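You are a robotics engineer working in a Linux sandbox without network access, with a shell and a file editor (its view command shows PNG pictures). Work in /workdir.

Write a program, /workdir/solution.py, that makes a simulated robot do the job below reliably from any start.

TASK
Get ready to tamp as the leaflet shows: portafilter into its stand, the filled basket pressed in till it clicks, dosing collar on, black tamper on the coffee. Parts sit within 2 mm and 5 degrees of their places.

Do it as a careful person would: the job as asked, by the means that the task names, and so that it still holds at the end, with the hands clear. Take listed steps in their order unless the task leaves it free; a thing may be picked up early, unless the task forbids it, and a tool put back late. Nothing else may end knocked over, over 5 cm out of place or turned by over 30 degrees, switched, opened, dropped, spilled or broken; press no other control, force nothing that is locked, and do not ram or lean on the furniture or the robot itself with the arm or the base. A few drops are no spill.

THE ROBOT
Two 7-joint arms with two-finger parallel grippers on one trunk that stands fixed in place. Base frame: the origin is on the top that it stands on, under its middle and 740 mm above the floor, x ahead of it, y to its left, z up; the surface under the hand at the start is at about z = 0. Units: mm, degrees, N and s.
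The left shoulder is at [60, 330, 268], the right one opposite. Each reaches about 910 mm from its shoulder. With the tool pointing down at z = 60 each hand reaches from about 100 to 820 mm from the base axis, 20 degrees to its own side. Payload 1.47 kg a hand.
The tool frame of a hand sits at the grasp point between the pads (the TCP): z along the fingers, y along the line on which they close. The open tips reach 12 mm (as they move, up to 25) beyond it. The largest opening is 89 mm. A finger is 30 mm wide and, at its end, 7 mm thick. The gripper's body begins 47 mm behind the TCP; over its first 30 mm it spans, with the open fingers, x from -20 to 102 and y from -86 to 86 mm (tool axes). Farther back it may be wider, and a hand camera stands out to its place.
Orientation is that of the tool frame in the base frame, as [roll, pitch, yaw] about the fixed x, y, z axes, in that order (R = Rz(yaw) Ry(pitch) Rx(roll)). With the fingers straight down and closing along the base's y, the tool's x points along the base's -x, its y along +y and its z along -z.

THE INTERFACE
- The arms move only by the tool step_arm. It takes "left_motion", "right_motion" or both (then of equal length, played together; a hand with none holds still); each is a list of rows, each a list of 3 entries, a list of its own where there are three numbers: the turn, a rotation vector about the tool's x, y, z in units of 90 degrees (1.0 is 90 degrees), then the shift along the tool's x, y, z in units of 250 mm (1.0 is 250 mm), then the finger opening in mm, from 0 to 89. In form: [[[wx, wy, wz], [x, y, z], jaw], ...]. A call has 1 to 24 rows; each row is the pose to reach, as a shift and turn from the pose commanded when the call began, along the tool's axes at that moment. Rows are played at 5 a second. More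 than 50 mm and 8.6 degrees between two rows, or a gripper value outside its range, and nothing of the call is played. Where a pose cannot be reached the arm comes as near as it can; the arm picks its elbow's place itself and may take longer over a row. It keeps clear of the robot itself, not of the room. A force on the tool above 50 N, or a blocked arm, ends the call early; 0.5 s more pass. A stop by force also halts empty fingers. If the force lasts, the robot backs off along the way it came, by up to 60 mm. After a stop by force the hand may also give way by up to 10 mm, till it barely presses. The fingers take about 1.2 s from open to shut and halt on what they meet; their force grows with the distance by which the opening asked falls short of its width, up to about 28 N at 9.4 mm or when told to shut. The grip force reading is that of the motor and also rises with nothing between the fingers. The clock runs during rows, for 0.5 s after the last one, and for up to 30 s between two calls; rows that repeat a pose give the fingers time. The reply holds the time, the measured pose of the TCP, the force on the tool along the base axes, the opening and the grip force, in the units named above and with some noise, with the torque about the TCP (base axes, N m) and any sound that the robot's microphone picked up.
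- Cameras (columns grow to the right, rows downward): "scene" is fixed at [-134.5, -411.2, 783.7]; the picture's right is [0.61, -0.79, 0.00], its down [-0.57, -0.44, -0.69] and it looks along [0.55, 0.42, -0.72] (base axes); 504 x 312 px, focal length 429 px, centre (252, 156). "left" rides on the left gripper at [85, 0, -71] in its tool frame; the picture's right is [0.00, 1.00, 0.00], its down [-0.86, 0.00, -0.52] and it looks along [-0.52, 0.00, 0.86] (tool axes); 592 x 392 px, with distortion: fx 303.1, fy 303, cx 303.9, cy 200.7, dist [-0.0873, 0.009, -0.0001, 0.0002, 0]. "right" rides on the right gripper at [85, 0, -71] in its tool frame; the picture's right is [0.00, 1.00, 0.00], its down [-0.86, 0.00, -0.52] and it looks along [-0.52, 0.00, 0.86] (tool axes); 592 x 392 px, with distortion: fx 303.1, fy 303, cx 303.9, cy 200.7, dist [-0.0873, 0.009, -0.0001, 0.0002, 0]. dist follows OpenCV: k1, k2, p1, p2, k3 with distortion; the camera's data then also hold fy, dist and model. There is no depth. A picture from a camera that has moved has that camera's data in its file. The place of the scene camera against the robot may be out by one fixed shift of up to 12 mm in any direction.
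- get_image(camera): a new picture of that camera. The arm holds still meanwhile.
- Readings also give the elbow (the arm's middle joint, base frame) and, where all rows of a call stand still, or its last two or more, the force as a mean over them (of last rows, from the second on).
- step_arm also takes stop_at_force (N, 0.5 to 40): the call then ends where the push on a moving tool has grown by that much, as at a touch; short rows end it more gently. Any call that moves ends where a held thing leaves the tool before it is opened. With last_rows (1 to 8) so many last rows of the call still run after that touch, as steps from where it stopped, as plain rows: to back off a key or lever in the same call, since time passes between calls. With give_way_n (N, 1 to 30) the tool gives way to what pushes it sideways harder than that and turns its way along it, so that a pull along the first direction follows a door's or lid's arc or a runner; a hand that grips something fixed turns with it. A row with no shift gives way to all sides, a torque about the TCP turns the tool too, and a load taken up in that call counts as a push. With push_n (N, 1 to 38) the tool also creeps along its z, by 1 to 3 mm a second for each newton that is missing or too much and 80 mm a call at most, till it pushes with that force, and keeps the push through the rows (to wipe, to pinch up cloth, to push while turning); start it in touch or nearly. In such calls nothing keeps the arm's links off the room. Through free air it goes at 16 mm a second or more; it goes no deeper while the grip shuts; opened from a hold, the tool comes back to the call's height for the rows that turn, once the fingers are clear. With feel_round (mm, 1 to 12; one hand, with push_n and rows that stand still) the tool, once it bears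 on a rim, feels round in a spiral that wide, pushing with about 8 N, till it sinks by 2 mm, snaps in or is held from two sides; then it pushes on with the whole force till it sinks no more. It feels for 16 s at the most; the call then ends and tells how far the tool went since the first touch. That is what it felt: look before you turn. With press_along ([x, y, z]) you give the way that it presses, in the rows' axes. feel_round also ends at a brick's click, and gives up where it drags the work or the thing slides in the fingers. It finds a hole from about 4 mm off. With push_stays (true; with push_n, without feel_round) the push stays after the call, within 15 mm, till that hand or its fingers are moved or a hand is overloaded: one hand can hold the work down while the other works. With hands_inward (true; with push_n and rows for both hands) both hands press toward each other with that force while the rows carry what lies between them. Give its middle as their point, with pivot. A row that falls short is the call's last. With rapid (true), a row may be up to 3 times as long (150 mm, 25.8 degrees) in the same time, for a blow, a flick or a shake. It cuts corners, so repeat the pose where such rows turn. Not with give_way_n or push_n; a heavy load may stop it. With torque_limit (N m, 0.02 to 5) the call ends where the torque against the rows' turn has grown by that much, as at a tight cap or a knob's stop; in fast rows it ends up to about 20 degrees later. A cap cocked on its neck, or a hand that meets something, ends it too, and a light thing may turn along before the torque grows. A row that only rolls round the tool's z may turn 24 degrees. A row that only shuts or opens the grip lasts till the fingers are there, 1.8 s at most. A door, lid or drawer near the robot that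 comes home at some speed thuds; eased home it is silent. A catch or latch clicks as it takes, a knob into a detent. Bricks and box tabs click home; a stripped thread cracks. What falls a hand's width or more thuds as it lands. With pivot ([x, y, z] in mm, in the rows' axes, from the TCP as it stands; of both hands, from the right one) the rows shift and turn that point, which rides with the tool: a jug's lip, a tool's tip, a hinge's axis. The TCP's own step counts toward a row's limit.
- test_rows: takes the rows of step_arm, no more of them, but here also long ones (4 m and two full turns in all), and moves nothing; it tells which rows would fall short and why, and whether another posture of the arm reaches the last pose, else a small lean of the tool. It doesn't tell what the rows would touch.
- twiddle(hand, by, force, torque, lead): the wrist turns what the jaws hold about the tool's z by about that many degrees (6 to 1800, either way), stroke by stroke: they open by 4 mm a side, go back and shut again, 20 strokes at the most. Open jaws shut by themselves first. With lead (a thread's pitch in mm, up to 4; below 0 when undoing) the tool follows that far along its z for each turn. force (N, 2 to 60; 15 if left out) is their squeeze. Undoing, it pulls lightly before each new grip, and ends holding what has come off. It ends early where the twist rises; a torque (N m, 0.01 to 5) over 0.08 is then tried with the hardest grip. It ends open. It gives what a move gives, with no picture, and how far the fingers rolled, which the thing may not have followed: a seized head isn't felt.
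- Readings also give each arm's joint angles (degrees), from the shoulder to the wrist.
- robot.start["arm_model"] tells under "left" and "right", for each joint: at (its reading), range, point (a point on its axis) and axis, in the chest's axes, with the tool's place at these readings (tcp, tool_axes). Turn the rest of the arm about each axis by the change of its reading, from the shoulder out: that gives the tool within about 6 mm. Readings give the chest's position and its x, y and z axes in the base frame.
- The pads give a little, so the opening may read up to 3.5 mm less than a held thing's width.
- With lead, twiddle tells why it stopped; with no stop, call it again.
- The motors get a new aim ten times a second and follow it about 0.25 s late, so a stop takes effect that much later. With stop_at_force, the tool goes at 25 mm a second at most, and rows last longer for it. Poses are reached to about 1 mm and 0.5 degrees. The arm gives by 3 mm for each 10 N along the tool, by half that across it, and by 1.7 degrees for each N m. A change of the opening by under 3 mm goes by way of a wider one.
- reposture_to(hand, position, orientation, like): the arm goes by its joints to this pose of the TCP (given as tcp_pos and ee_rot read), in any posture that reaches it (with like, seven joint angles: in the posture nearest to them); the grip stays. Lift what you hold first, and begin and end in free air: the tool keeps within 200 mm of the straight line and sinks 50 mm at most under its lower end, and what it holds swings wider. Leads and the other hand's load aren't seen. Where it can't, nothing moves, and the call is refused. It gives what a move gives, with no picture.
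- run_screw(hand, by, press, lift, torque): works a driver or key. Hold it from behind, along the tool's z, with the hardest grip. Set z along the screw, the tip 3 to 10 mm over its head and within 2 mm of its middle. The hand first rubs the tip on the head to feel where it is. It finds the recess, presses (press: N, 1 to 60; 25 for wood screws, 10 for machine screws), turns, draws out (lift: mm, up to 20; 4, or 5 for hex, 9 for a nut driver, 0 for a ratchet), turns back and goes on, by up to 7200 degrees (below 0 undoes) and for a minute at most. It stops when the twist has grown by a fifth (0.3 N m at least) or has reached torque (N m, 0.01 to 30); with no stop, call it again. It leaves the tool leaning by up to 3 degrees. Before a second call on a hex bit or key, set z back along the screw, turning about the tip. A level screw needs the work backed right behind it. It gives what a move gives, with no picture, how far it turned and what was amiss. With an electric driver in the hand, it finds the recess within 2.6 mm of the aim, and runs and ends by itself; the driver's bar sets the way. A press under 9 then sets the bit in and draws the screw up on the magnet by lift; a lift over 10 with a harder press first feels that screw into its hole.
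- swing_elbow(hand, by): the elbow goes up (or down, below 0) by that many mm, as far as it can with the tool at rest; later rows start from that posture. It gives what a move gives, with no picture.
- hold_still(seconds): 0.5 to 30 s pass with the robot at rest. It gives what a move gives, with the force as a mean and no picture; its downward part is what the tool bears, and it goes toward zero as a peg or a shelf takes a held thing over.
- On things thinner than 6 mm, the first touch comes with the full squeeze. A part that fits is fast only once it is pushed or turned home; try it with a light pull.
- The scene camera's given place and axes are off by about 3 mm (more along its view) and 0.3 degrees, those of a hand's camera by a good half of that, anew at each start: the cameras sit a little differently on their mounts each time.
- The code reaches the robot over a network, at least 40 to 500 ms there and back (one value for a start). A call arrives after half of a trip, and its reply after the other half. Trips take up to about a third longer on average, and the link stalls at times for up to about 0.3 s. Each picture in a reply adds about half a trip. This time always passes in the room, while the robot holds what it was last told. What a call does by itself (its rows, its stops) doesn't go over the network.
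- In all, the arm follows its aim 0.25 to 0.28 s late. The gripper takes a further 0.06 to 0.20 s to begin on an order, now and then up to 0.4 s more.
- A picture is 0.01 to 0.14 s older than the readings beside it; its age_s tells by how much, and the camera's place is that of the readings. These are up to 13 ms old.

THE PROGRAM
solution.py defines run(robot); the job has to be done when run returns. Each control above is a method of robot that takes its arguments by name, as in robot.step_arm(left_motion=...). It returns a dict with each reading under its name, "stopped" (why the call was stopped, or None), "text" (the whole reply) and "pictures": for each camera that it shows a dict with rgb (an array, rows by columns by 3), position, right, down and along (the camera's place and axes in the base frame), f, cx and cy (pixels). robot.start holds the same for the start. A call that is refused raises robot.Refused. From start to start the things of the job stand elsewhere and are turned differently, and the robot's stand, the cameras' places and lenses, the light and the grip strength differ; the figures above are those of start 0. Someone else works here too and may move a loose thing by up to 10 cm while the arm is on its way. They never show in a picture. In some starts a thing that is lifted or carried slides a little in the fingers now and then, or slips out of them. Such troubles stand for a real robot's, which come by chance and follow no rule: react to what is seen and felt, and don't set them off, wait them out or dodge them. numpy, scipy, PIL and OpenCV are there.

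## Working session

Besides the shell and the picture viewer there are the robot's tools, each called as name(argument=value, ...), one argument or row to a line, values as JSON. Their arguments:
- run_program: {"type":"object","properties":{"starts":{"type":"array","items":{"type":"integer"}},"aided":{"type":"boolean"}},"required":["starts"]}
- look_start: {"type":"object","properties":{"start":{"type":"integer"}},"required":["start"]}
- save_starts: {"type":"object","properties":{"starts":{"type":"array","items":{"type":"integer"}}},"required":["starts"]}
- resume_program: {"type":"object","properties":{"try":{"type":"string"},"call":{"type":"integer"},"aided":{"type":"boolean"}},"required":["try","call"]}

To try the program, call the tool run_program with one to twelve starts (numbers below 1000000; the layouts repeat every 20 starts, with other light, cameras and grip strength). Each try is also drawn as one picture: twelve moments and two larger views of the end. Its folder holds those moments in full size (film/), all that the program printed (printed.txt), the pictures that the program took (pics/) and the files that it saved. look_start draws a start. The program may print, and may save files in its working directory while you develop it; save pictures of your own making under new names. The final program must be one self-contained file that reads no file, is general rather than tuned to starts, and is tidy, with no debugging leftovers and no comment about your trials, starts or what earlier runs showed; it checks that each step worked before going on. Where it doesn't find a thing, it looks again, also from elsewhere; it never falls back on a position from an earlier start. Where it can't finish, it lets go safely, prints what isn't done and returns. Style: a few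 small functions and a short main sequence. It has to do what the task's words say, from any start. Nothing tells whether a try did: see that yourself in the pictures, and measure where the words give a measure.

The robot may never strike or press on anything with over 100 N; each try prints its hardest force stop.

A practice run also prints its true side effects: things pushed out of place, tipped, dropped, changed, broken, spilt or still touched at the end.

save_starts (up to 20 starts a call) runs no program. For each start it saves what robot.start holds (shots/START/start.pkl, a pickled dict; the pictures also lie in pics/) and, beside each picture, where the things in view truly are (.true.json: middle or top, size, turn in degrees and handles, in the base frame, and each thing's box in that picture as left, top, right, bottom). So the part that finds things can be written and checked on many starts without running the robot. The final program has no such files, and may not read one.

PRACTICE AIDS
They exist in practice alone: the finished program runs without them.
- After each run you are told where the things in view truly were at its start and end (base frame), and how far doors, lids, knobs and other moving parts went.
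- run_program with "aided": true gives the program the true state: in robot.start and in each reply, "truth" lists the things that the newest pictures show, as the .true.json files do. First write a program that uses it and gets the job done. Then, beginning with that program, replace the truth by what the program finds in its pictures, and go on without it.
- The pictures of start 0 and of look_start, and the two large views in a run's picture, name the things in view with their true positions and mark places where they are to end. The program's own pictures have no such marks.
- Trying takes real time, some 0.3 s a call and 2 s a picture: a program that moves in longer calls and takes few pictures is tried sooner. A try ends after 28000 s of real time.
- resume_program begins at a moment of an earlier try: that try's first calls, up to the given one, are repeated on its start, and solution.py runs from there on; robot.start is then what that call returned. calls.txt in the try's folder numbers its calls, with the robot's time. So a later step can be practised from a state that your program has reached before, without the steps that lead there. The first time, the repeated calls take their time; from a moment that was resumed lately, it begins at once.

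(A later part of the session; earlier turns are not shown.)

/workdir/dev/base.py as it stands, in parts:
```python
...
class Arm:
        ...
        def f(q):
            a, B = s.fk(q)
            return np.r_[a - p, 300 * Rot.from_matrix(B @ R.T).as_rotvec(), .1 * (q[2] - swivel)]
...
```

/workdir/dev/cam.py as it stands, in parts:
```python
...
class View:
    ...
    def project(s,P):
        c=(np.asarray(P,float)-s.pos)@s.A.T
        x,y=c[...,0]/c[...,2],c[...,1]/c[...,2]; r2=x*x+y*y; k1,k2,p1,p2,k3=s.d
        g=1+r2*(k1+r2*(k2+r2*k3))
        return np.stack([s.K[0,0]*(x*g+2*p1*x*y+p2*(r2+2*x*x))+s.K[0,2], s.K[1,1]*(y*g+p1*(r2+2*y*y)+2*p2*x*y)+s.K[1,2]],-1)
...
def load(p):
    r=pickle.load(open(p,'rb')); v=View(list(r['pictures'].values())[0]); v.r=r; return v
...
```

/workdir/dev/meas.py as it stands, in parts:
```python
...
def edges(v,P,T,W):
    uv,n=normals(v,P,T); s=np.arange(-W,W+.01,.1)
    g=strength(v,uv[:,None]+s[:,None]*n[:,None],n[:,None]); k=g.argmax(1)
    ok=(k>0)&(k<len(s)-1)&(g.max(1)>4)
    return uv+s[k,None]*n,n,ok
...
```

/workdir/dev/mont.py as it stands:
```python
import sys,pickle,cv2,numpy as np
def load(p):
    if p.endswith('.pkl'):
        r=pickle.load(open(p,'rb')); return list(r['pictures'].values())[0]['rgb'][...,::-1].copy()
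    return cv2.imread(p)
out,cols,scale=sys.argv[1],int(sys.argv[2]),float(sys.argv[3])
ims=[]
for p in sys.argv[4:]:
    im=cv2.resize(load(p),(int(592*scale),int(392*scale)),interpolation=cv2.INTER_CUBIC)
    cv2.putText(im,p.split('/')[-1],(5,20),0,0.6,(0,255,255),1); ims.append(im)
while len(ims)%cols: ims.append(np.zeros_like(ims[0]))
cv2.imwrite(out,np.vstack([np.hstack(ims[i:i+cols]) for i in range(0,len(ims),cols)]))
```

View /workdir/pics/a.png

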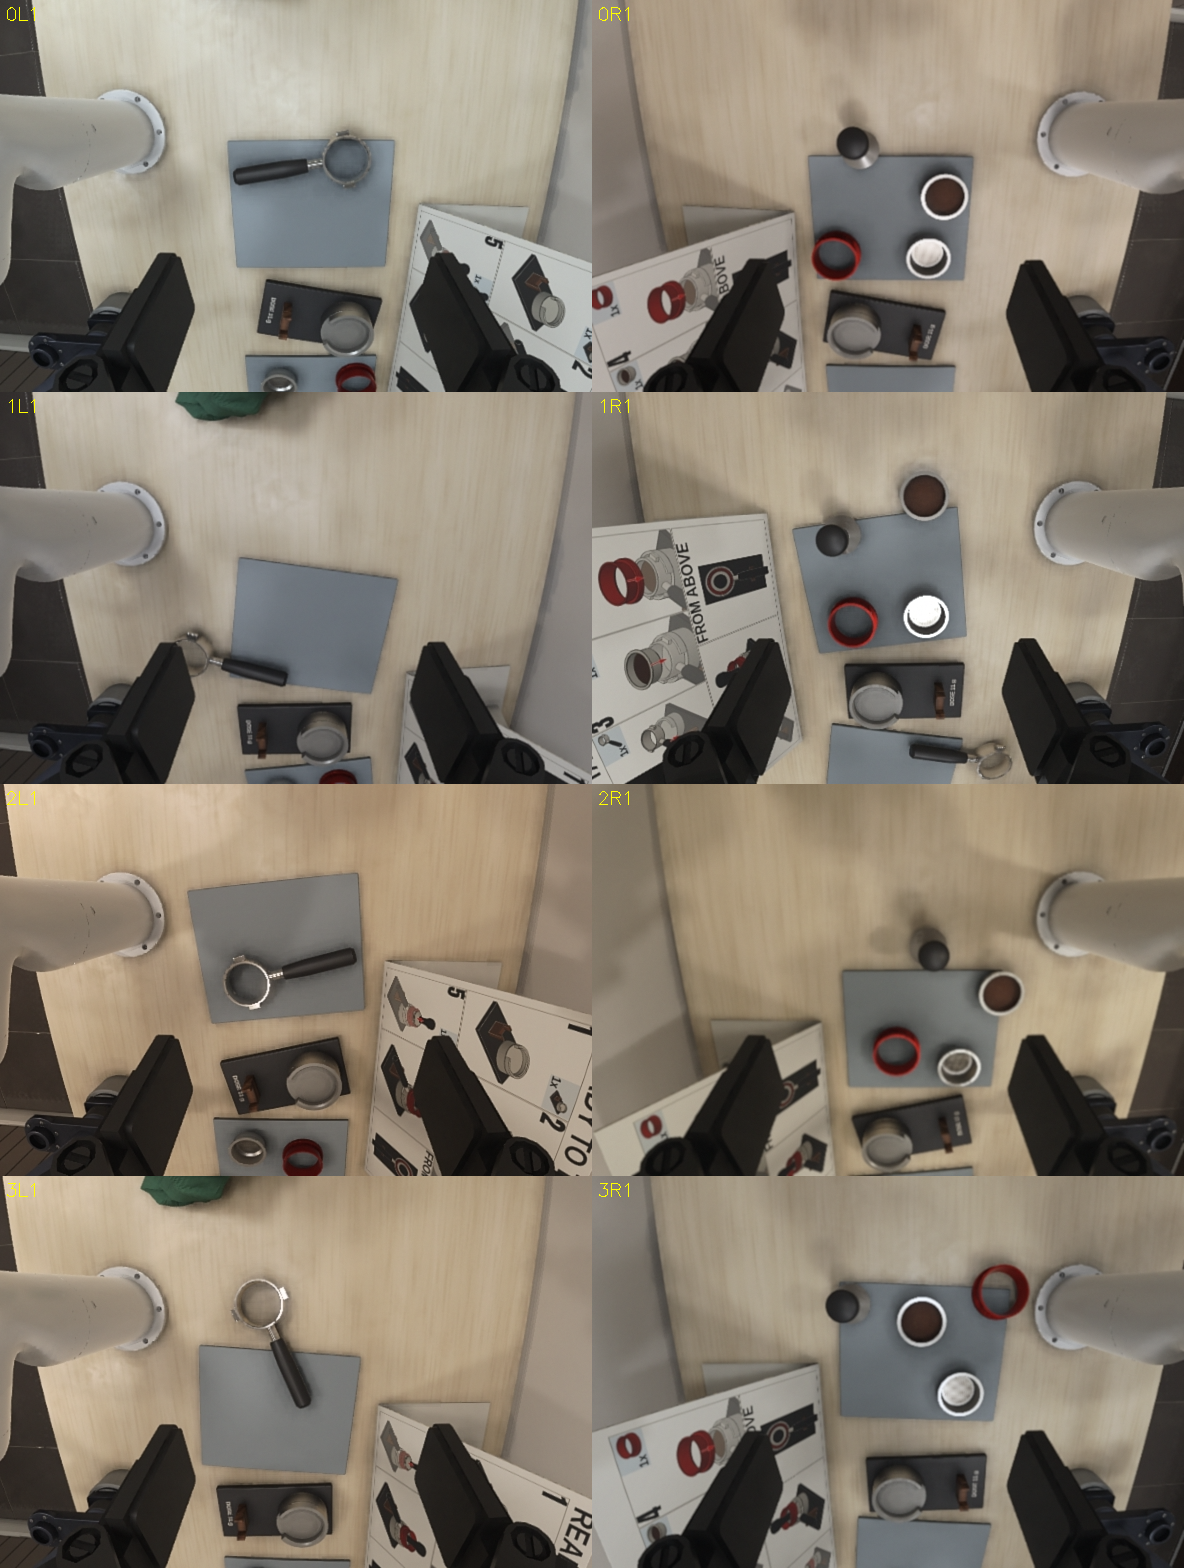

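```bash
cd /workdir; cat > dev/col.py <<'E'
import sys; sys.path.insert(0,'dev')
from cam import *
import glob
np.set_printoptions(precision=2,suppress=True,linewidth=150)
rows={}
for s in range(20):
    d=pickle.load(open(sorted(glob.glob(f'runs/00[89]_start{s}/survey.pkl'))[-1],'rb'))
    for k in ('L1','R1'):
        v=View(d[k]['pic']); im=cv2.GaussianBlur(v.rgb.astype(np.float32),(0,0),1); wb=np.median(im[:220,100:500].reshape(-1,3),0)
        rows.setdefault('wb',[]).append(wb/255)
        T={t['name']:t for t in d[k]['truth']}
        def col(n,P):
            uv=v.project(P).round().astype(int)
            if 0<=uv[0]<592 and 0<=uv[1]<392: rows.setdefault(n,[]).append(im[uv[1],uv[0]]/wb)
        for n,t in T.items():
            c=np.array(t['centre']); a=np.radians(t['yaw']+90); u=np.array([np.cos(a),np.sin(a),0])
            if k=='R1':
                if 'filled' in n: col('coffee',c+[0,0,4])
                if 'collar' in n: col('collar',c+[35,0,14]); col('collarin',c+[0,33,5])
                if 'black' in n: col('tamper',c+[0,0,32])
                if 'empty' in n: col('empty',c)
                if 'fittings' in n: col('board',c+[0,0,4])
            if 'stand' in n: col('plate',c-u*20+[0,0,-17]); col('cup',c+u*47.7+[0,0,12]); col('fork',c-u*57+[0,0,15])
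            if k=='L1' and 'porta' in n: col('handle',c-u*45+[0,0,5])
for n,r in rows.items():
    r=np.array(r); f=np.c_[r.mean(1),r[:,0]/r[:,1],r[:,2]/r[:,1]]
    print(n,len(r),'lum',np.percentile(f[:,0],[0,10,50,90,100]),'r/g',np.percentile(f[:,1],[0,10,50,90,100]),'b/g',np.percentile(f[:,2],[0,50,100]))
for n in ['leaf0','stand0','pf0','collar0','basket0','tamper0']:
    try:
        v=load(f'runs/002_start0/{n}.pkl'); print(n,list(v.r['pictures']),np.median(v.rgb[330:380,60:120].reshape(-1,3),0),np.percentile(v.rgb.reshape(-1,3),80,axis=0))
    except Exception as e: print(e)
E
python3 dev/col.py; python3 dev/mont.py pics/a.png 2 1 shots/3/pics/000_scene.png shots/9/pics/000_scene.png runs/005_start0/bd.pkl runs/003_start0/pfe.pkl runs/006_start0/cd.pkl runs/006_start0/te.pkl
```

```text
Traceback (most recent call last):
  File "/workdir/dev/col.py", line 16, in <module>
    c=np.array(t['centre']); a=np.radians(t['yaw']+90); u=np.array([np.cos(a),np.sin(a),0])
                                          ~^^^^^^^
KeyError: 'yaw'
```

View /workdir/pics/a.png

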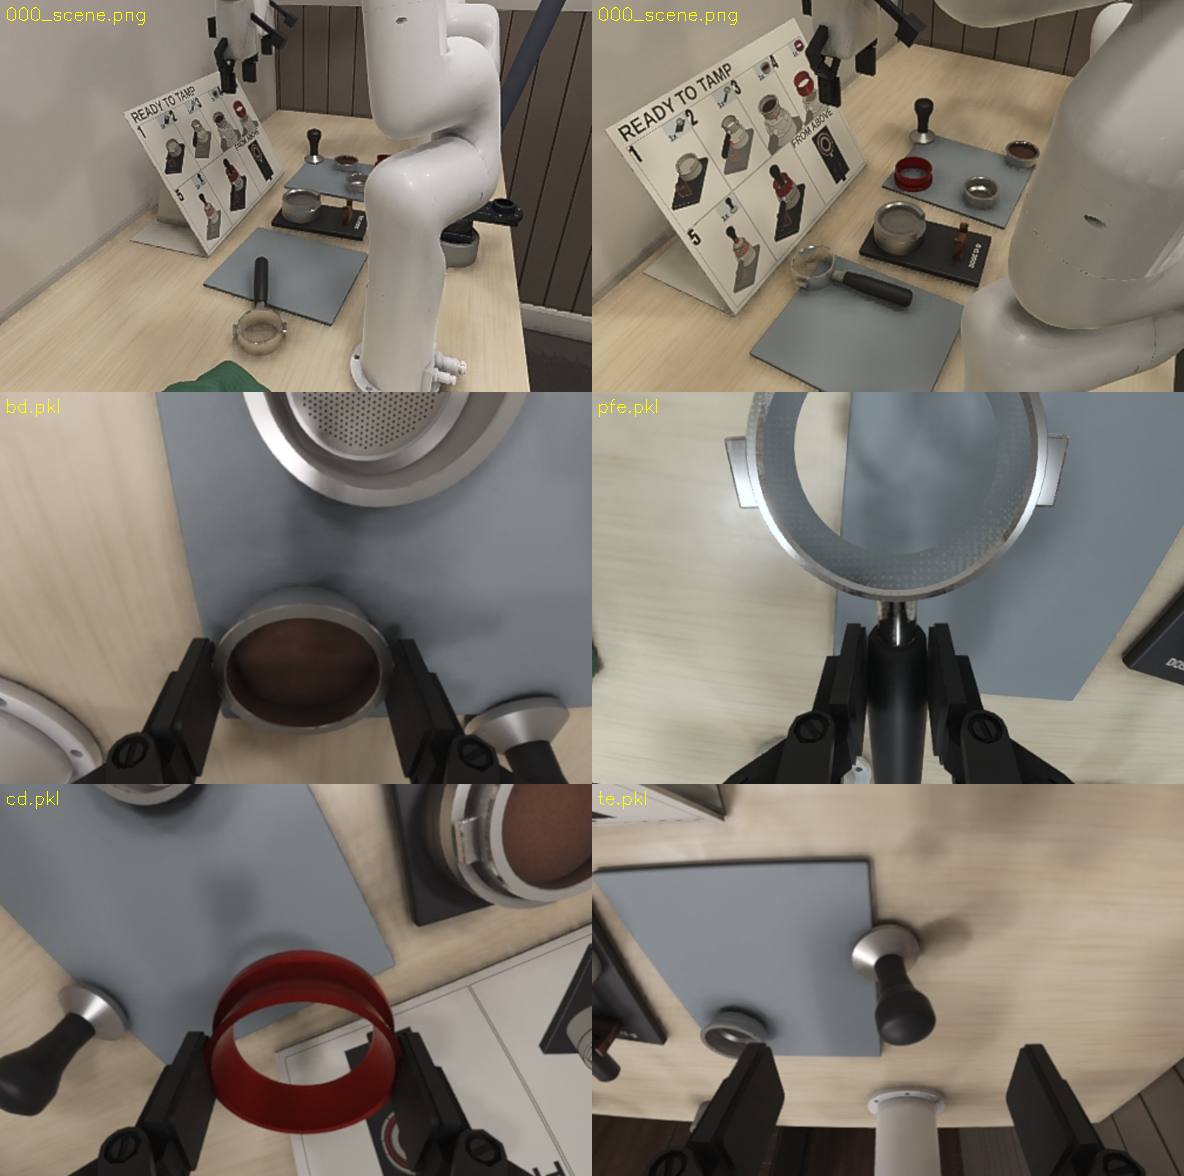

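```bash
cd /workdir; sed -i "s/a=np.radians(t\['yaw'\]+90)/a=np.radians(t.get('yaw',0)+90)/; s/c=np.array(t\['centre'\])/c=np.array(t.get('centre',[0,0,0]))/" dev/col.py; python3 dev/col.py; python3 - <<'E'
import pickle
d=pickle.load(open('/workdir/runs/008_start1/survey.pkl','rb'))
print([ (t['name'],list(t)) for t in d['L1']['truth'] if 'yaw' not in t])
print({k:v for k,v in d['L1']['pic'].items() if k!='rgb'})
print(d['L1']['reply']['text'][:900])
E
```

```text
wb 40 lum [0.47 0.51 0.62 0.71 0.76] r/g [1.03 1.07 1.12 1.17 1.24] b/g [0.75 0.84 0.9 ]
plate 40 lum [0.24 0.27 0.33 0.41 0.43] r/g [0.92 0.93 0.95 0.98 1.  ] b/g [1.11 1.16 1.18]
cup 40 lum [0.56 0.63 0.76 0.95 1.27] r/g [0.92 0.94 0.96 0.98 0.99] b/g [1.06 1.11 1.15]
fork 40 lum [0.33 0.36 0.42 0.49 0.53] r/g [1.12 1.22 1.29 1.33 1.37] b/g [0.85 0.93 1.05]
handle 20 lum [0.25 0.3  0.37 0.4  0.44] r/g [0.93 0.94 0.96 0.97 0.98] b/g [1.12 1.15 1.18]
collar 20 lum [0.2  0.39 0.46 0.54 0.58] r/g [1.46 1.54 2.03 3.39 3.83] b/g [0.94 1.02 1.17]
collarin 20 lum [0.14 0.16 0.2  0.35 0.47] r/g [1.85 2.06 3.82 4.52 4.73] b/g [0.83 1.   1.15]
tamper 20 lum [0.31 0.34 0.39 0.43 0.45] r/g [0.93 0.93 0.94 0.96 0.97] b/g [1.13 1.15 1.17]
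coffee 20 lum [0.27 0.3  0.34 0.39 0.4 ] r/g [1.32 1.33 1.36 1.38 1.39] b/g [0.92 0.95 0.97]
board 20 lum [0.64 0.65 0.72 0.82 0.89] r/g [0.87 0.87 0.88 0.9  0.91] b/g [1.16 1.19 1.21]
empty 20 lum [0.67 0.9  1.34 1.5  1.65] r/g [0.92 0.92 0.94 0.96 0.97] b/g [1.06 1.13 1.15]
leaf0 ['left'] [31. 31. 29.] [182. 184. 180.]
stand0 ['left'] [31. 31. 29.] [150. 145. 131.]
pf0 ['left'] [37. 38. 37.] [166. 162. 155.]
collar0 ['right'] [73.  64.  55.5] [157. 145. 134.]
basket0 ['right'] [69.5 62.5 53. ] [171. 156. 138.]
tamper0 ['right'] [65.  57.  49.5] [184. 167. 150.]
[('green t-shirt', ['name', 'centre', 'corners', 'top_z', 'own_corners', 'lies_open', 'neck'])]
{'position': array([329.7, 353. , 460.1]), 'right': array([ 1.0e+00, -7.0e-04, -1.9e-03]), 'down': array([-1.000e-04, -9.606e-01,  2.779e-01]), 'along': array([-0.002 , -0.2779, -0.9606]), 'f': 303.1, 'cx': 303.9, 'cy': 200.7, 'fy': 303.0, 'dist': array([-0.0873,  0.009 , -0.0001,  0.0002,  0.    ]), 'model': 'radial', 'age_s': 0.036}
clock: 5.5
left_tcp_pos: [329.7, 289.7, 369.8]
left_ee_rot: [-179.8, -15.0, 89.9]
left_force: [-0.4, 0.1, 1.3]
left_ft_torque: [-0.03, -0.02, 0.0]
left_grip_width: 89.1
left_grip_force: 0.1
left_joint angles: [18.6, -35.7, 1.9, 125.6, -13.0, 95.3, 109.4]
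left_elbow: [-61.9, 370.5, 537.1]
right_tcp_pos: [450.9, -420.5, 324.5]
right_ee_rot: [-180.0, 0.0, -179.9]
right_force: [0.6, 0.0, -0.8]
right_ft_torque: [0.0, 0.02, 0.02]
right_grip_width: 88.8
right_grip_force: 0.0
right_joint angles: [-67.1, -22.8, 44.5, 116.3, 16.0, 80.8, 152.5]
right_elbow: [61.4, -242.5, 553.9]
chest position: [0.1, 0.2, 267.9]
chest axes: [[1.0, 0.0, 0.0], [0.0, 1.0, 0.0], [0.0, 0.0, 1.0]]
```

```bash
cd /workdir; cat > main.py <<'E'
"""Gets ready to tamp: portafilter into its stand, filled basket, dosing collar, tamper.

Parts are found in the hand cameras' pictures, by colour first and then by their outlines.
Each part is measured again in the hand and is set down by touch. Lengths are in mm, angles
in degrees, and a pose is a 4 x 4 matrix. A part's origin is the middle of its foot.
"""
from dataclasses import dataclass
from itertools import product
from typing import Callable

import cv2
import numpy as np
from numpy.linalg import inv, norm
from scipy.ndimage import grey_dilation
from scipy.optimize import least_squares
from scipy.spatial.transform import Rotation


class Setback(Exception):
    """A step did not work; it may be tried again."""


# ---------------------------------------------------------------- geometry

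def shift(x=0.0, y=0.0, z=0.0):
    pose = np.eye(4)
    pose[:3, 3] = x, y, z
    return pose


def turn(x=0.0, y=0.0, z=0.0):
    pose = np.eye(4)
    pose[:3, :3] = Rotation.from_rotvec([x, y, z], degrees=True).as_matrix()
    return pose


def placed(pose, points):
    return np.asarray(points, float) @ pose[:3, :3].T + pose[:3, 3]


def turn_of(pose):
    return Rotation.from_matrix(pose[:3, :3]).as_rotvec(degrees=True)


def heading(vector):
    return np.degrees(np.arctan2(vector[1], vector[0]))


def tilt(pose):
    return np.degrees(np.arccos(np.clip(pose[2, 2], -1, 1)))


def wrapped(angle):
    return (angle + 180) % 360 - 180


def hanging(yaw, lean=0.0):
    """The tool pointing down with its camera on the side `yaw`; a lean lifts the camera."""
    return turn(z=yaw) @ turn(x=180) @ turn(y=lean)


def ring(radius, z, middle=0.0, half=180.0):
    angles = np.radians(middle + np.linspace(-half, half, int(half / 3) + 1))
    return np.c_[radius * np.cos(angles), radius * np.sin(angles), np.full(len(angles), z)]


def line(start, end, pitch=4.0):
    return np.linspace(start, end, int(norm(np.subtract(end, start)) / pitch) + 2)


def lattice(xs, ys, zs):
    return np.array(list(product(xs, ys, zs)), float)


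def flanks(profile, eye):
    """The two silhouettes, seen from `eye`, of a body turned about z from (radius, z) pairs."""
    radius, z = np.vstack([line(a, b, 3.0)[:-1] for a, b in zip(profile, profile[1:])]).T
    cosine = (radius + np.gradient(radius, z) * (eye[2] - z)) / max(norm(eye[:2]), 1.0)
    seen = abs(cosine) < 1
    angles = np.radians(heading(eye)) + np.outer([1, -1], np.arccos(cosine[seen]))
    return [np.c_[radius[seen] * np.cos(a), radius[seen] * np.sin(a), z[seen]] for a in angles]


# ---------------------------------------------------------------- the parts

def stand_outline(eye):
    corners = np.array([[-150.5, -55, 0], [54.7, -55, 0], [54.7, 55, 0], [-150.5, 55, 0]])
    curves = [ring(43.7, 52.6, half=135), ring(38.3, 52.7, half=135)]
    for a, b in zip(corners, np.roll(corners, -1, axis=0)):
        faces_eye = np.cross(b - a, eye - a)[2] < 0
        curves.append(line(a, b, 6.0) + [0, 0, 0 if faces_eye else 11.5])
    return curves


def portafilter_outline(eye):
    handle = shift(z=13.5) @ turn(y=-90)
    sides = flanks([(10.3, 57), (11.4, 75), (12.4, 95), (12.4, 157)], placed(inv(handle), eye))
    neck = flanks([(6.6, 39), (6.6, 54)], placed(inv(handle), eye))
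    return [ring(34.4, 26), ring(31.85, 26), ring(31.2, 0, heading(-eye), 70),
            *(placed(handle, side) for side in sides + neck)]


def basket_outline(eye):
    return [ring(34.4, 23.8), ring(29.2, 23.9), ring(30, 5, heading(eye), 45)]


def collar_outline(eye):
    return [ring(36.4, 28), ring(33.4, 28), ring(38.3, 1.2, heading(eye), 70),
            ring(29.8, 6.5, heading(-eye), 70)]


def tamper_outline(eye):
    knob = [(12.3, 17), (11.4, 37), (13.8, 52), (19.9, 65), (20.2, 70), (20.2, 79), (19, 81.7),
            (14, 85.8), (8, 88)]
    return [ring(28.6, 5.5, heading(eye), 125), ring(28.6, 0, heading(eye), 65),
            ring(12.3, 17, heading(eye), 80), *flanks(knob, eye)]


@dataclass(eq=False)
class Part:
    name: str
    outline: Callable      # the edges that show from an eye in the part's frame
    marks: list            # (colour, points at one height that have it)
    posts: list            # (x, radius, top) of upright cylinders that cover it
    round: bool = True
    grip: tuple = (0, 0, 0)    # the point between the pads
    depth: float = 0.0     # how far that point lies beyond the TCP
    width: float = 0.0     # the opening that it is held with
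    opening: float = 89.0  # the opening that goes round it
    rim: float = 0.0       # the height of the rim that takes the next part
    seat: float = 0.0      # the height of its foot over the foot of the part below
    short: float = 3.0     # how far above its seat it may be let go


STAND = Part(
    'tamping stand', stand_outline, round=False, rim=52.6,
    marks=[('black', np.r_[lattice([-142, -120, -85, -62], [-45, -28, 28, 45], [11]),
                           lattice([-46, 46], [-47, 47], [11])]),
           ('pale', np.r_[lattice(range(-140, 50, 30), [-66, 66], [4]),
                          lattice([-162, 66], [-40, 0, 40], [4])]),
           ('pale', ring(41, 52, half=135))],
    posts=[(0, 46, 53), (-105, 24, 56), (0, 72, 12), (-50, 60, 12), (-100, 72, 12)])
PORTAFILTER = Part(
    'portafilter', portafilter_outline, round=False,
    marks=[('black', lattice(range(-152, -60, 10), [-5, 5], [14])),
           ('pale', np.r_[lattice(range(-152, -60, 15), [-22, 22], [10]),
                          lattice([-176, -20, 0, 20], [-6, 6], [10])]),
           ('edge', ring(33, 26))],
    posts=[(0, 42, 26), *((x, 15, 26) for x in range(-150, -40, 20))],
    grip=(-72, 0, 13.5), depth=14.5, width=24, opening=50, rim=26, seat=40, short=4)
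BASKET = Part(
    'filled basket', basket_outline,
    marks=[('brown', np.r_[ring(8, 17), ring(20, 17)]), ('pale', ring(38, 24))],
    posts=[(0, 35, 24)], grip=(0, 0, 23), depth=12.5, width=68, rim=24, seat=4, short=9)
EMPTY_BASKET = Part(
    'empty basket', basket_outline,
    marks=[('steel', np.r_[ring(8, 8), ring(20, 8)]), ('edge', ring(32, 24))],
    posts=[(0, 35, 24)])
COLLAR = Part(
    'dosing collar', collar_outline,
    marks=[('red', ring(34.5, 18)), ('pale', np.r_[ring(12, 10), ring(50, 10)])],
    posts=[(0, 39, 28)], grip=(0, 0, 23), depth=13.5, width=71, rim=28, seat=17)
TAMPER = Part(
    'tamper', tamper_outline,
    marks=[('black', np.r_[ring(5, 76), ring(14, 76)]), ('pale', ring(31, 76))],
    posts=[(0, 29, 14), (0, 24, 88)], grip=(0, 0, 73), depth=11, width=40, opening=66,
    rim=88, seat=-1, short=4)
STACK = [STAND, PORTAFILTER, BASKET, COLLAR, TAMPER]


# ---------------------------------------------------------------- seeing

CELL = 4.0
TABLE = np.stack(np.meshgrid(np.arange(20, 580, CELL), np.arange(-600, 600, CELL), [4.0],
                             indexing='ij'), -1)[:, :, 0]
ACROSS = np.arange(-32, 32.1, 0.5)    # pixels searched across each edge
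GOOD_FIT = 0.36                       # the share of an outline that must lie on edges


def ramp(values, zero, one):
    return np.clip((values - zero) / (one - zero), 0, 1)


class View:
    """A hand camera's picture, with colours relative to those of the table."""

    def __init__(self, picture, origin, table_colour):
        self.picture, self.origin = picture, origin
        self.axes = np.array([picture['right'], picture['down'], picture['along']])
        rgb = cv2.GaussianBlur(picture['rgb'].astype(np.float32), (0, 0), 0.8) + 2
        rgb = rgb / table_colour.astype(np.float32)
        self.slopes = [cv2.Sobel(rgb, -1, *order) / 8 for order in ((1, 0), (0, 1))]
        self.clear = np.ones(rgb.shape[:2], np.float32)
        light, redness = rgb.mean(2), rgb[..., 0] / rgb[..., 1]
        pale, red = ramp(light, 0.44, 0.58), ramp(redness, 1.45, 1.8)
        warm = ramp(redness, 1.1, 1.25)
        self.colours = {
            'pale': pale, 'red': cv2.dilate(red, np.ones((2, 2))),
            'black': (1 - pale) * (1 - warm), 'brown': (1 - pale) * warm * (1 - red),
            'steel': pale * ramp(abs(redness - 0.94), 0.05, 0.025),
            'edge': cv2.dilate(ramp(norm(np.dstack(self.slopes), axis=2), 0.03, 0.12),
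                               np.ones((3, 3)))}

    def pixels(self, points):
        ray = (points - self.origin) @ self.axes.T
        flat = ray[..., :2] / np.maximum(ray[..., 2:], 1.0)
        k1, k2 = self.picture['dist'][:2]
        square = np.minimum((flat ** 2).sum(-1, keepdims=True), 2.5)
        flat = flat * (1 + k1 * square + k2 * square ** 2)
        lens = self.picture
        return flat * [lens['f'], lens['fy']] + [lens['cx'], lens['cy']]

    @staticmethod
    def sample(image, pixels):
        return cv2.remap(image, pixels.astype(np.float32), None, cv2.INTER_LINEAR)

    def hide(self, points):
        """Leaves out of all searches what lies behind the hull of these points."""
        cv2.fillConvexPoly(self.clear, cv2.convexHull(self.pixels(points).astype(np.int32)), 0)

    def edges_near(self, segments):
        """For each segment, the edges along its normal: their strengths, and that normal."""
        ends = self.pixels(segments)
        along = ends[:, 1] - ends[:, 0]
        along /= norm(along, axis=1, keepdims=True) + 1e-9
        normal = along[:, ::-1] * [1, -1]
        path = ends.mean(1)[:, None] + ACROSS[:, None] * normal[:, None]
        slope = np.stack([self.sample(image, path) for image in self.slopes], -1)
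        across, aslant = (norm(np.einsum('nscd,nd->nsc', slope, way), axis=2)
                          for way in (normal, along))
        peak = (across >= np.roll(across, 1, 1)) & (across > np.roll(across, -1, 1))
        contrast = np.maximum(across - aslant - 0.005, 0) * peak * self.sample(self.clear, path)
        return contrast / (contrast + 0.02), normal


def evidence(view, outline, pose_of, step):
    """The edges near an outline, and how far each change of its pose moves it toward them."""
    curves = outline(placed(inv(pose_of(step)), view.origin))
    segments = np.concatenate([np.stack([c[:-1], c[1:]], 1) for c in curves])
    strength, normal = view.edges_near(placed(pose_of(step), segments))
    here, *moved = (view.pixels(placed(pose_of(step + change), segments.mean(1)))
                    for change in np.r_[np.zeros((1, 6)), 0.1 * np.eye(6)])
    rates = np.stack([10 * ((there - here) * normal).sum(1) for there in moved], 1)
    seen = view.sample(view.clear, here[None])[0] > 0.99
    return strength[seen], rates[seen], seen


def fit(views, outline, guess, spread, pivot=(0, 0, 0)):
    """The pose near `guess` that lays an outline on edges, and the share of it that does.

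    `spread` is the doubt about x, y, z and the turns about them. The search samples poses,
    keeps the best ones and narrows in on them while it sharpens the edges.
    """
    centre, spread = placed(guess, pivot), np.array(spread, float) + 1e-3

    def pose_of(step):
        return shift(*centre + step[:3]) @ turn(*step[3:]) @ shift(*-centre) @ guess

    random = np.random.default_rng(0)
    step, doubt = np.zeros(6), np.diag(spread ** 2)
    for blur in (3.0, 2.0, 1.4, 1.0, 0.8, 0.8):
        found = [evidence(view, outline, pose_of, step) for view in views]
        strength, rates, seen = (np.concatenate(each) for each in zip(*found))
        if seen.mean() < 0.3:
            return guess, 0.0
        bell = -0.5 * (ACROSS[None, abs(ACROSS) <= 3 * blur] / blur) ** 2
        reward = np.exp(grey_dilation(np.log(strength + 1e-6), structure=bell))
        start, rows = step, np.arange(len(reward))
        for _ in range(3):
            steps = random.multivariate_normal(step, doubt, 1500)
            columns = np.rint(2 * ((steps - start) @ rates.T - ACROSS[0])).astype(int)
            support = reward[rows, np.clip(columns, 0, len(ACROSS) - 1)].mean(1)
            best = np.argsort(0.004 * ((steps / spread) ** 2).sum(1) - support)[:75]
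            doubt = (steps[best] - step).T @ (steps[best] - step) / len(best) + 0.05 * doubt
            step = steps[best].mean(0)
    return pose_of(step), support[best].mean()


def measure(views, part, guess, lateral=3.0, height=3.0, slant=4.0):
    spread = [lateral, lateral, height, slant, slant, 0 if part.round else 0.7 * lateral]
    return fit(views, part.outline, guess, spread, part.grip if part.width else (-45, 0, 20))


def likely_poses(view, part):
    """The few places on the table whose colours match the part best, with their scores."""
    yaws = [0] if part.round else range(0, 360, 6)
    scores, reach = np.zeros((len(yaws), *TABLE.shape[:2])), 46
    for colour, points in part.marks:
        pixels = view.pixels(TABLE + [0, 0, points[0, 2]])
        clear = view.sample(view.clear, pixels)
        plan = clear * view.sample(view.colours[colour], pixels) + 0.3 * (1 - clear)
        for score, yaw in zip(scores, yaws):
            kernel = np.zeros((2 * reach + 1, 2 * reach + 1), np.float32)
            cells = np.rint(placed(turn(z=yaw), points)[:, :2] / CELL).astype(int) + reach
            np.add.at(kernel, tuple(cells.T), 1 / len(points) / len(part.marks))
            score += cv2.filter2D(plan, -1, kernel, borderType=cv2.BORDER_CONSTANT)
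    for _ in range(3):
        k, i, j = np.unravel_index(scores.argmax(), scores.shape)
        if scores[k, i, j] < 0.6:
            return
        yield shift(*TABLE[i, j]) @ turn(z=yaws[k]), scores[k, i, j]
        scores[:, norm(TABLE - TABLE[i, j], axis=2) < 40] = 0


def search(view, part):
    """Where the part stands in this view, or None."""
    found = []
    for guess, colour_match in likely_poses(view, part):
        if part is STAND:
            pose, support = measure([view], part, shift(z=-4) @ guess, 4, 1, 0)
        else:
            pose, support = measure([view], part, guess, 4, 4, 7 if part.round else 2)
        if support > GOOD_FIT:
            found.append((support + colour_match, pose))
    return max(found, key=lambda entry: entry[0])[1] if found else None
E
cat > dev/t_search.py <<'E'
import sys,glob,pickle,time; sys.path.insert(0,'.'); sys.path.insert(0,'dev')
from main import *
np.set_printoptions(precision=1,suppress=True,linewidth=150)
NAMES={'tamping stand':(STAND,47.7,28),'bottomless portafilter':(PORTAFILTER,65,13),'filled coffee basket':(BASKET,0,12),'empty filter basket':(EMPTY_BASKET,0,12),'dosing collar':(COLLAR,0,14),'black tamper':(TAMPER,0,44)}
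def err(pose,t):
    part,off,h=NAMES[t['name']]
    c=placed(pose,[-off,0,h]); return np.r_[c-t['centre'],0 if part.round else wrapped(heading(pose[:,0])-t['yaw']-90),tilt(pose)-t['tilt']]
def toolpose(r,side):
    m=shift(*r[side+'_tcp_pos']); m[:3,:3]=Rotation.from_euler('xyz',r[side+'_ee_rot'],degrees=True).as_matrix(); return m
def fing(w): 
    return [np.r_[lattice([-17,17],[s*(w/2-2),s*(w/2+11)],[15]),lattice([-20,20],[s*(w/2-2),s*(w/2+25)],[-22])] for s in (1,-1)]+[np.r_[lattice([-20,22],[s*(w/2-2),s*(w/2+30)],[-15]),lattice([-20,24],[s*(w/2-2),s*110],[-47])] for s in (1,-1)]
if __name__=='__main__':
  for s in range(20):
    d=pickle.load(open(sorted(glob.glob(f'runs/00[89]_start{s}/survey.pkl'))[-1],'rb'))
    for k in ('L1','R1'):
        pic=d[k]['pic']; v=View(pic,pic['position'],np.median(pic['rgb'][:220,100:500].reshape(-1,3),0))
        T=toolpose(d[k]['reply'],d[k]['side'])
        for f in fing(89): v.hide(placed(T,f))
        out=[]
        for t in d[k]['truth']:
            if t['name'] not in NAMES: continue
            part=NAMES[t['name']][0]
            if part is not STAND and (part is PORTAFILTER)!=(k=='L1'): continue
            c=[]
            for g,cs in likely_poses(v,part):
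                p,sup=measure([v],part,shift(z=-4)@g,4,1,0) if part is STAND else measure([v],part,g,4,4,7 if part.round else 2)
                e=err(p,t); c.append(f"{cs:.2f}/{sup:.2f}"+(str(e) if norm(e[:3])<25 else 'X'))
            print(s,k,part.name[:8],' '.join(c))
E
time python3 dev/t_search.py > /tmp/o.txt; sort -k3,3 -s /tmp/o.txt | cut -c1-130
```

```text
0 R1 dosing c 0.75/0.56[ 1.4  4.8 -4.2  0.   0.3]
1 R1 dosing c 0.81/0.60[ 0.5 -2.  -5.5  0.   1.7]
2 R1 dosing c 0.90/0.55[-0.3  1.6 -4.9  0.   1.2]
3 R1 dosing c 0.96/0.52[ 2.2  1.2 -0.1  0.   1.4]
4 R1 dosing c 0.91/0.54[ 1.1  1.8 -2.7  0.   0.7]
5 R1 dosing c 0.98/0.57[ 3.  -1.1  0.1  0.   0.4]
6 R1 dosing c 0.72/0.53[ 1.9  2.4 -3.5  0.   0.4]
7 R1 dosing c 0.69/0.57[ 0.1 -0.8 -3.3  0.   0.3]
8 R1 dosing c 0.80/0.61[ 1.3 -0.7 -2.7  0.   0.8]
9 R1 dosing c 0.76/0.57[-1.1  1.4 -3.3  0.   0.3]
10 R1 dosing c 0.82/0.56[-0.5 -1.1 -2.9  0.   0.3]
11 R1 dosing c 0.93/0.61[-2.6  2.3 -3.7  0.   0.2]
12 R1 dosing c 0.85/0.59[ 1.2 -3.1  5.9  0.   0.9] 0.61/0.16X
13 R1 dosing c 0.69/0.54[ 6.  1. -4.  0.  0.]
14 R1 dosing c 0.71/0.56[ 0.7  1.  -4.5  0.   0.8]
15 R1 dosing c 0.87/0.61[ 0.7 -2.3 -3.2  0.   0.9]
16 R1 dosing c 0.92/0.62[ 0.4  0.4 -3.   0.   0.3]
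17 R1 dosing c 0.86/0.55[ 0.4 -4.1 -0.8  0.  -2.2]
18 R1 dosing c 0.97/0.51[ 1.5 -2.3 -1.1  0.   1.9]
19 R1 dosing c 0.79/0.58[ 1.9 -3.3 -3.5  0.   1.2]
0 R1 empty ba 1.00/0.70[-0.7  3.8 -1.   0.   2.8] 0.83/0.40X 0.78/0.27X
1 R1 empty ba 1.00/0.76[ 1.1 -4.1 -1.4  0.   1.7] 0.88/0.46X 0.82/0.26X
2 R1 empty ba 0.95/0.70[-3.4  1.4 -3.5  0.   1.6] 0.83/0.34X 0.82/0.18X
3 R1 empty ba 1.00/0.86[ 2.   3.9 -1.7  0.   2.7] 0.83/0.33X 0.83/0.23X
4 R1 empty ba 1.00/0.66[ 0.7  1.9 -1.3  0.   2.2] 0.88/0.26X 0.85/0.40X
5 R1 empty ba 0.92/0.69[ 1.9  0.9 -3.2  0.   1.9] 0.84/0.42X 0.78/0.28X
6 R1 empty ba 1.00/0.73[ 3.   3.8 -2.5  0.   1.4] 0.70/0.25X 0.68/0.20X
7 R1 empty ba 1.00/0.74[-1.1 -1.5 -1.2  0.   2. ] 0.90/0.45X 0.79/0.24X
8 R1 empty ba 0.99/0.79[ 0.6 -0.5 -2.3  0.   1.6] 0.95/0.37X 0.82/0.25X
9 R1 empty ba 0.98/0.81[-3.   2.6 -4.5  0.   2.5] 0.82/0.30X 0.80/0.26X
10 R1 empty ba 0.98/0.73[-1.  -1.6 -2.4  0.   1.1] 0.89/0.47X 0.87/0.26X
11 R1 empty ba 1.00/0.78[-2.1  3.  -2.8  0.   1.1] 0.85/0.43X 0.74/0.20X
12 R1 empty ba 0.94/0.74[-2.6  5.6 -7.4  0.   6.7] 0.88/0.43X 0.81/0.39X
13 R1 empty ba 0.96/0.80[ 5.   2.7 -3.7  0.   1.4] 0.88/0.41X 0.80/0.34X
14 R1 empty ba 1.00/0.77[-1.2  1.7 -3.2  0.   0.3] 0.91/0.35X 0.80/0.30X
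15 R1 empty ba 1.00/0.76[-0.  -1.  -3.2  0.   1.3] 0.89/0.28X 0.85/0.41X
16 R1 empty ba 0.96/0.77[-0.4  1.1 -4.   0.   0.8] 0.83/0.43X 0.81/0.24X
17 R1 empty ba 1.00/0.75[-1.7  0.3 -6.7  0.   4.1] 0.84/0.37X 0.83/0.24X
18 R1 empty ba 0.96/0.70[ 1.6  1.2 -5.2  0.   1. ] 0.83/0.27X 0.74/0.36X
19 R1 empty ba 0.98/0.80[-0.2 -1.9 -3.1  0.   2.5] 0.84/0.43X 0.77/0.34X
0 R1 filled b 0.95/0.74[-2.7  4.4 -5.2  0.   0.3]
1 R1 filled b 0.99/0.75[ 0.1 -3.4 -7.8  0.  -8.8]
2 R1 filled b 0.98/0.78[-4.1  1.  -5.1  0.   5.2]
3 R1 filled b 0.99/0.81[ 0.9  2.6 -4.7  0.   2.1]
4 R1 filled b 0.97/0.70[ 0.5  0.7 -2.2  0.  -7.7]
5 R1 filled b 0.95/0.63[ 1.7 -0.  -4.   0.  -3.6]
6 R1 filled b 1.00/0.78[ 0.4  4.5 -5.7  0.   2. ]
7 R1 filled b 1.00/0.79[-2.  -1.7 -5.9  0.   1.2]
8 R1 filled b 0.98/0.73[-2.9  0.7 -5.6  0.   1.6]
9 R1 filled b 0.99/0.76[-2.6  0.9 -6.2  0.   1.1]
10 R1 filled b 0.97/0.68[-2.2 -1.5 -3.4  0.  -3.9]
11 R1 filled b 1.00/0.74[-1.7  1.   4.   0.   1.7]
12 R1 filled b 0.99/0.80[-2.5  0.3 -5.   0.   0.4]
13 R1 filled b 0.99/0.69[ 5.7 -1.  -2.8  0.  -6.5]
14 R1 filled b 0.97/0.83[-0.4 -1.5  0.2  0.   2.8]
15 R1 filled b 0.98/0.83[ 0.5 -2.4 -4.2  0.   0.2]
16 R1 filled b 0.98/0.65[ 3.7 -1.1  2.   0.   0.2]
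17 R1 filled b 1.00/0.81[-1.4 -1.8 -6.   0.   1.2]
18 R1 filled b 0.99/0.71[ 2.7 -1.8  2.2  0.   0.7]
19 R1 filled b 0.95/0.80[-0.8 -2.8 -6.3  0.   1. ]
0 L1 portafil 0.87/0.51[ 1.7 -0.3 -5.3  0.5  0.9] 0.79/0.36X 0.74/0.25X
1 L1 portafil 0.77/0.64[-0.4  0.9  0.4 -1.2 -3.2] 0.75/0.24X 0.75/0.19X
2 L1 portafil 0.96/0.62[-2.2  1.1 -6.1  0.3  3.9] 0.79/0.26X 0.79/0.19X
3 L1 portafil 0.99/0.54[ 6.   3.5 -3.5  0.3 -0. ] 0.79/0.20X 0.77/0.23X
4 L1 portafil 0.98/0.49[-0.5  0.7 -4.  -0.3  0.1] 0.75/0.26X 0.73/0.26X
5 L1 portafil 0.89/0.55[ 3.9 -1.7 -3.2 -0.6  0.3] 0.74/0.25X 0.72/0.23X
6 L1 portafil 0.99/0.72[ 0.5 -1.9 -0.2  0.7  5. ] 0.75/0.27X 0.74/0.29X
7 L1 portafil 0.91/0.44[-0.3  0.8 -3.6  3.7  1.3] 0.81/0.25X 0.76/0.28X
8 L1 portafil 0.91/0.55[-3.1 -2.8 -2.2  1.3  0.6] 0.77/0.24X 0.75/0.26X
9 L1 portafil 0.85/0.49[ 3.6 -2.9 -3.4  0.2  0.2] 0.76/0.14X 0.76/0.23X
10 L1 portafil 0.88/0.53[ 1.  -1.4 -3.9  0.7  0.7] 0.75/0.27X 0.72/0.14X
11 L1 portafil 0.94/0.41[ 1.2  1.8 -1.7  0.3  1.9] 0.74/0.15X 0.74/0.21X
12 L1 portafil 0.93/0.53[ 1.  -1.3 -1.2  0.3  2.2] 0.76/0.27X 0.73/0.17X
13 L1 portafil 0.82/0.38[ 8.4 -0.7  0.1 -2.8 -3. ] 0.74/0.22X 0.71/0.18X
14 L1 portafil 0.98/0.55[-4.7  1.7 -3.2  0.9  1.8] 0.79/0.27X 0.78/0.27X
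15 L1 portafil 0.85/0.48[ 1.4 -2.1 -3.3  0.2  0.8] 0.75/0.19X 0.73/0.17X
16 L1 portafil 0.88/0.43[ 2.6  6.8 -5.8 -1.2  0.5] 0.76/0.22X 0.76/0.21X
17 L1 portafil 0.96/0.57[-1.3 -0.7 -4.7  0.1  2.2] 0.82/0.33X 0.77/0.17X
18 L1 portafil 0.97/0.64[-0.5  0.7 -2.  -0.4 -2.7] 0.74/0.30X 0.74/0.18X
19 L1 portafil 0.98/0.60[-1.   0.4 -3.3 -1.1 -1.3] 0.77/0.32X 0.74/0.28X
0 R1 tamper 0.99/0.54[-0.9  2.7  0.4  0.  -0.9] 0.87/0.23X 0.81/0.11X
1 R1 tamper 0.97/0.36[ 0.9 -1.1 -3.6  0.   1.4] 0.90/0.24X 0.89/0.16X
2 R1 tamper 0.93/0.42[ 1.1 -4.2  4.2  0.   1.1] 0.89/0.14X 0.87/0.27X
3 R1 tamper 0.99/0.35[ 2.9  0.3 -4.1  0.   2.7] 0.89/0.27X 0.89/0.14X
4 R1 tamper 0.98/0.34[ 3.2  1.7 -0.6  0.  -0.6] 0.91/0.23X 0.89/0.21X
5 R1 tamper 0.97/0.56[ 2.4 -0.6  4.2  0.   0.6] 0.90/0.18X 0.83/0.20X
6 R1 tamper 0.86/0.13X 0.84/0.44[-8.9 -7.7  4.2  0.   8.4] 0.83/0.29X
7 R1 tamper 0.99/0.28[-1.2 -7.8 -3.   0.   9. ] 0.90/0.19X 0.80/0.40X
8 R1 tamper 0.97/0.55[ 0.1 -3.  -4.   0.   3.2] 0.89/0.23X 0.83/0.20X
9 R1 tamper 0.98/0.39[-0.9  0.1 -4.5  0.   2.2] 0.90/0.14X 0.86/0.22X
10 R1 tamper 1.00/0.49[-2.8  2.7  5.   0.   1. ] 0.90/0.21X 0.87/0.20X
11 R1 tamper 0.98/0.62[-2.9  1.1  0.6  0.  -0.8] 0.90/0.15X 0.80/0.15X
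12 R1 tamper 0.98/0.54[-1.2 -0.1 -0.4  0.  -1. ] 0.90/0.15X 0.80/0.15X
13 R1 tamper 0.95/0.36[ 4.8  0.5 -5.1  0.   0.1] 0.89/0.18X 0.80/0.12X
14 R1 tamper 1.00/0.43[-1.7 -2.  -4.   0.   1.7] 0.89/0.13X 0.83/0.20X
15 R1 tamper 0.92/0.54[ 0.4 -4.3 -2.5  0.   5.9] 0.89/0.23X 0.83/0.26X
16 R1 tamper 0.97/0.32[-0.3 -1.5 -3.5  0.   2. ] 0.91/0.12X 0.91/0.24X
17 R1 tamper 0.96/0.55[-1.5 -5.3 -3.3  0.   6.8] 0.89/0.16X 0.85/0.20X
18 R1 tamper 0.96/0.53[ 1.5 -1.3 -3.9  0.   3.1] 0.91/0.14X 0.81/0.14X
19 R1 tamper 0.96/0.54[ 0.3 -4.1 -4.2  0.   3.4] 0.89/0.14X 0.81/0.16X
0 L1 tamping  0.93/0.50[ 1.  -0.3  0.4 -0.2  0. ] 0.92/0.19X 0.86/0.10X
0 R1 tamping  0.95/0.56[-0.   4.5 -0.2 -0.7  0. ] 0.92/0.17X 0.87/0.07X
1 L1 tamping  0.91/0.50[-2.9 -0.4 -1.7  0.5  0. ] 0.89/0.11X 0.85/0.09X
1 R1 tamping  0.93/0.50[ 2.5 -2.8 -1.1  0.7  0. ] 0.86/0.18X 0.84/0.17X
2 L1 tamping  0.98/0.65[-2.6  1.8 -1.1  0.2  0. ] 0.88/0.22X 0.85/0.24X
2 R1 tamping  0.96/0.49[-2.6 -0.1  0.2 -0.2  0. ] 0.85/0.12X 0.85/0.18X
3 L1 tamping  0.93/0.55[ 0.5  1.1  0.  -0.7  0. ] 0.86/0.10X 0.85/0.18X
3 R1 tamping  0.95/0.55[2.9 3.7 0.2 0.2 0. ] 0.93/0.13X 0.86/0.18X
4 L1 tamping  0.93/0.53[-1.6 -1.3  0.2 -0.1  0. ] 0.84/0.17X 0.83/0.26X
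4 R1 tamping  0.94/0.50[ 0.3 -0.7  0.1 -0.7  0. ] 0.86/0.07X 0.81/0.17X
5 L1 tamping  0.89/0.14X 0.87/0.50[ 1.4 -1.9 -1.   0.7  0. ] 0.83/0.19X
5 R1 tamping  0.96/0.52[ 2.2  0.8 -0.6 -0.3  0. ] 0.89/0.15X 0.88/0.15X
6 L1 tamping  0.98/0.64[ 0.3 -3.6  0.2  0.7  0. ] 0.91/0.18X 0.88/0.15X
6 R1 tamping  0.84/0.08X 0.81/0.09X 0.80/0.09X
7 L1 tamping  0.98/0.54[ 0.7 -2.2 -1.5 -0.1  0. ] 0.91/0.16X 0.90/0.15X
7 R1 tamping  0.96/0.55[-0.5 -1.7 -0.2  0.3  0. ] 0.92/0.19X 0.87/0.09X
8 L1 tamping  0.95/0.53[-2.1 -0.5  0.2 -0.6  0. ] 0.93/0.23X 0.85/0.11X
8 R1 tamping  0.97/0.52[ 1.7 -1.2 -1.3 -0.4  0. ] 0.92/0.24X 0.87/0.12X
9 L1 tamping  0.94/0.57[-1.2 -3.7  0.   0.1  0. ] 0.85/0.21X 0.84/0.11X
9 R1 tamping  0.95/0.48[-3.5  0.  -0.  -0.9  0. ] 0.87/0.05X 0.85/0.23X
10 L1 tamping  0.91/0.19X 0.84/0.54[-1.3 -2.4  0.5 -0.5  0. ] 0.84/0.08X
10 R1 tamping  0.97/0.56[-1.6 -0.2  0.  -0.9  0. ] 0.92/0.18X 0.91/0.19X
11 L1 tamping  0.96/0.49[-0.   1.3  0.  -0.1  0. ] 0.91/0.16X 0.87/0.07X
11 R1 tamping  0.94/0.52[-0.9  1.8  0.4 -1.2  0. ] 0.91/0.18X 0.85/0.08X
12 L1 tamping  0.97/0.54[-1.3  0.3  0.  -0.2  0. ] 0.90/0.07X 0.88/0.14X
12 R1 tamping  0.97/0.55[-0.8  1.4 -0.   1.2  0. ] 0.92/0.15X 0.86/0.12X
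13 L1 tamping  0.95/0.53[-1.1 -4.5 -0.2  0.   0. ] 0.88/0.08X 0.86/0.14X
13 R1 tamping  0.96/0.50[ 5.2 -0.2  0.2 -0.7  0. ] 0.89/0.13X 0.88/0.09X
14 L1 tamping  0.84/0.58[-3.6  1.7 -0.6  1.1  0. ] 0.82/0.10X 0.81/0.15X
14 R1 tamping  0.83/0.54[-0.4  0.6  0.5  0.3  0. ] 0.81/0.10X 0.81/0.19X
15 L1 tamping  0.92/0.55[-2.5 -2.9 -1.2  0.7  0. ] 0.88/0.20X 0.86/0.04X
15 R1 tamping  0.93/0.59[ 0.5 -3.1 -0.7 -0.6  0. ] 0.91/0.18X 0.86/0.09X
16 L1 tamping  0.94/0.43[-2.2  0.4  0.1  0.2  0. ] 0.89/0.15X 0.86/0.17X
16 R1 tamping  0.95/0.51[-0.2 -1.6  0.1 -0.1  0. ] 0.92/0.19X 0.87/0.09X
17 L1 tamping  0.96/0.62[-1.  -2.3  0.3  0.3  0. ] 0.86/0.18X 0.86/0.22X
17 R1 tamping  0.95/0.50[ 0.1 -3.4  0.1 -0.3  0. ] 0.88/0.06X 0.86/0.23X
18 L1 tamping  0.96/0.58[-2.  -2.2 -0.   0.6  0. ] 0.93/0.21X 0.87/0.11X
18 R1 tamping  0.96/0.48[ 1.2 -0.8  0.1 -0.1  0. ] 0.93/0.14X 0.87/0.07X
19 L1 tamping  0.96/0.55[-3.9 -0.1  0.1  0.2  0. ] 0.87/0.17X 0.87/0.17X
19 R1 tamping  0.96/0.54[ 0.9 -3.  -0.6 -0.3  0. ] 0.88/0.16X 0.88/0.06X
real	0m37.510s
user	1m0.225s
sys	0m0.120s
```

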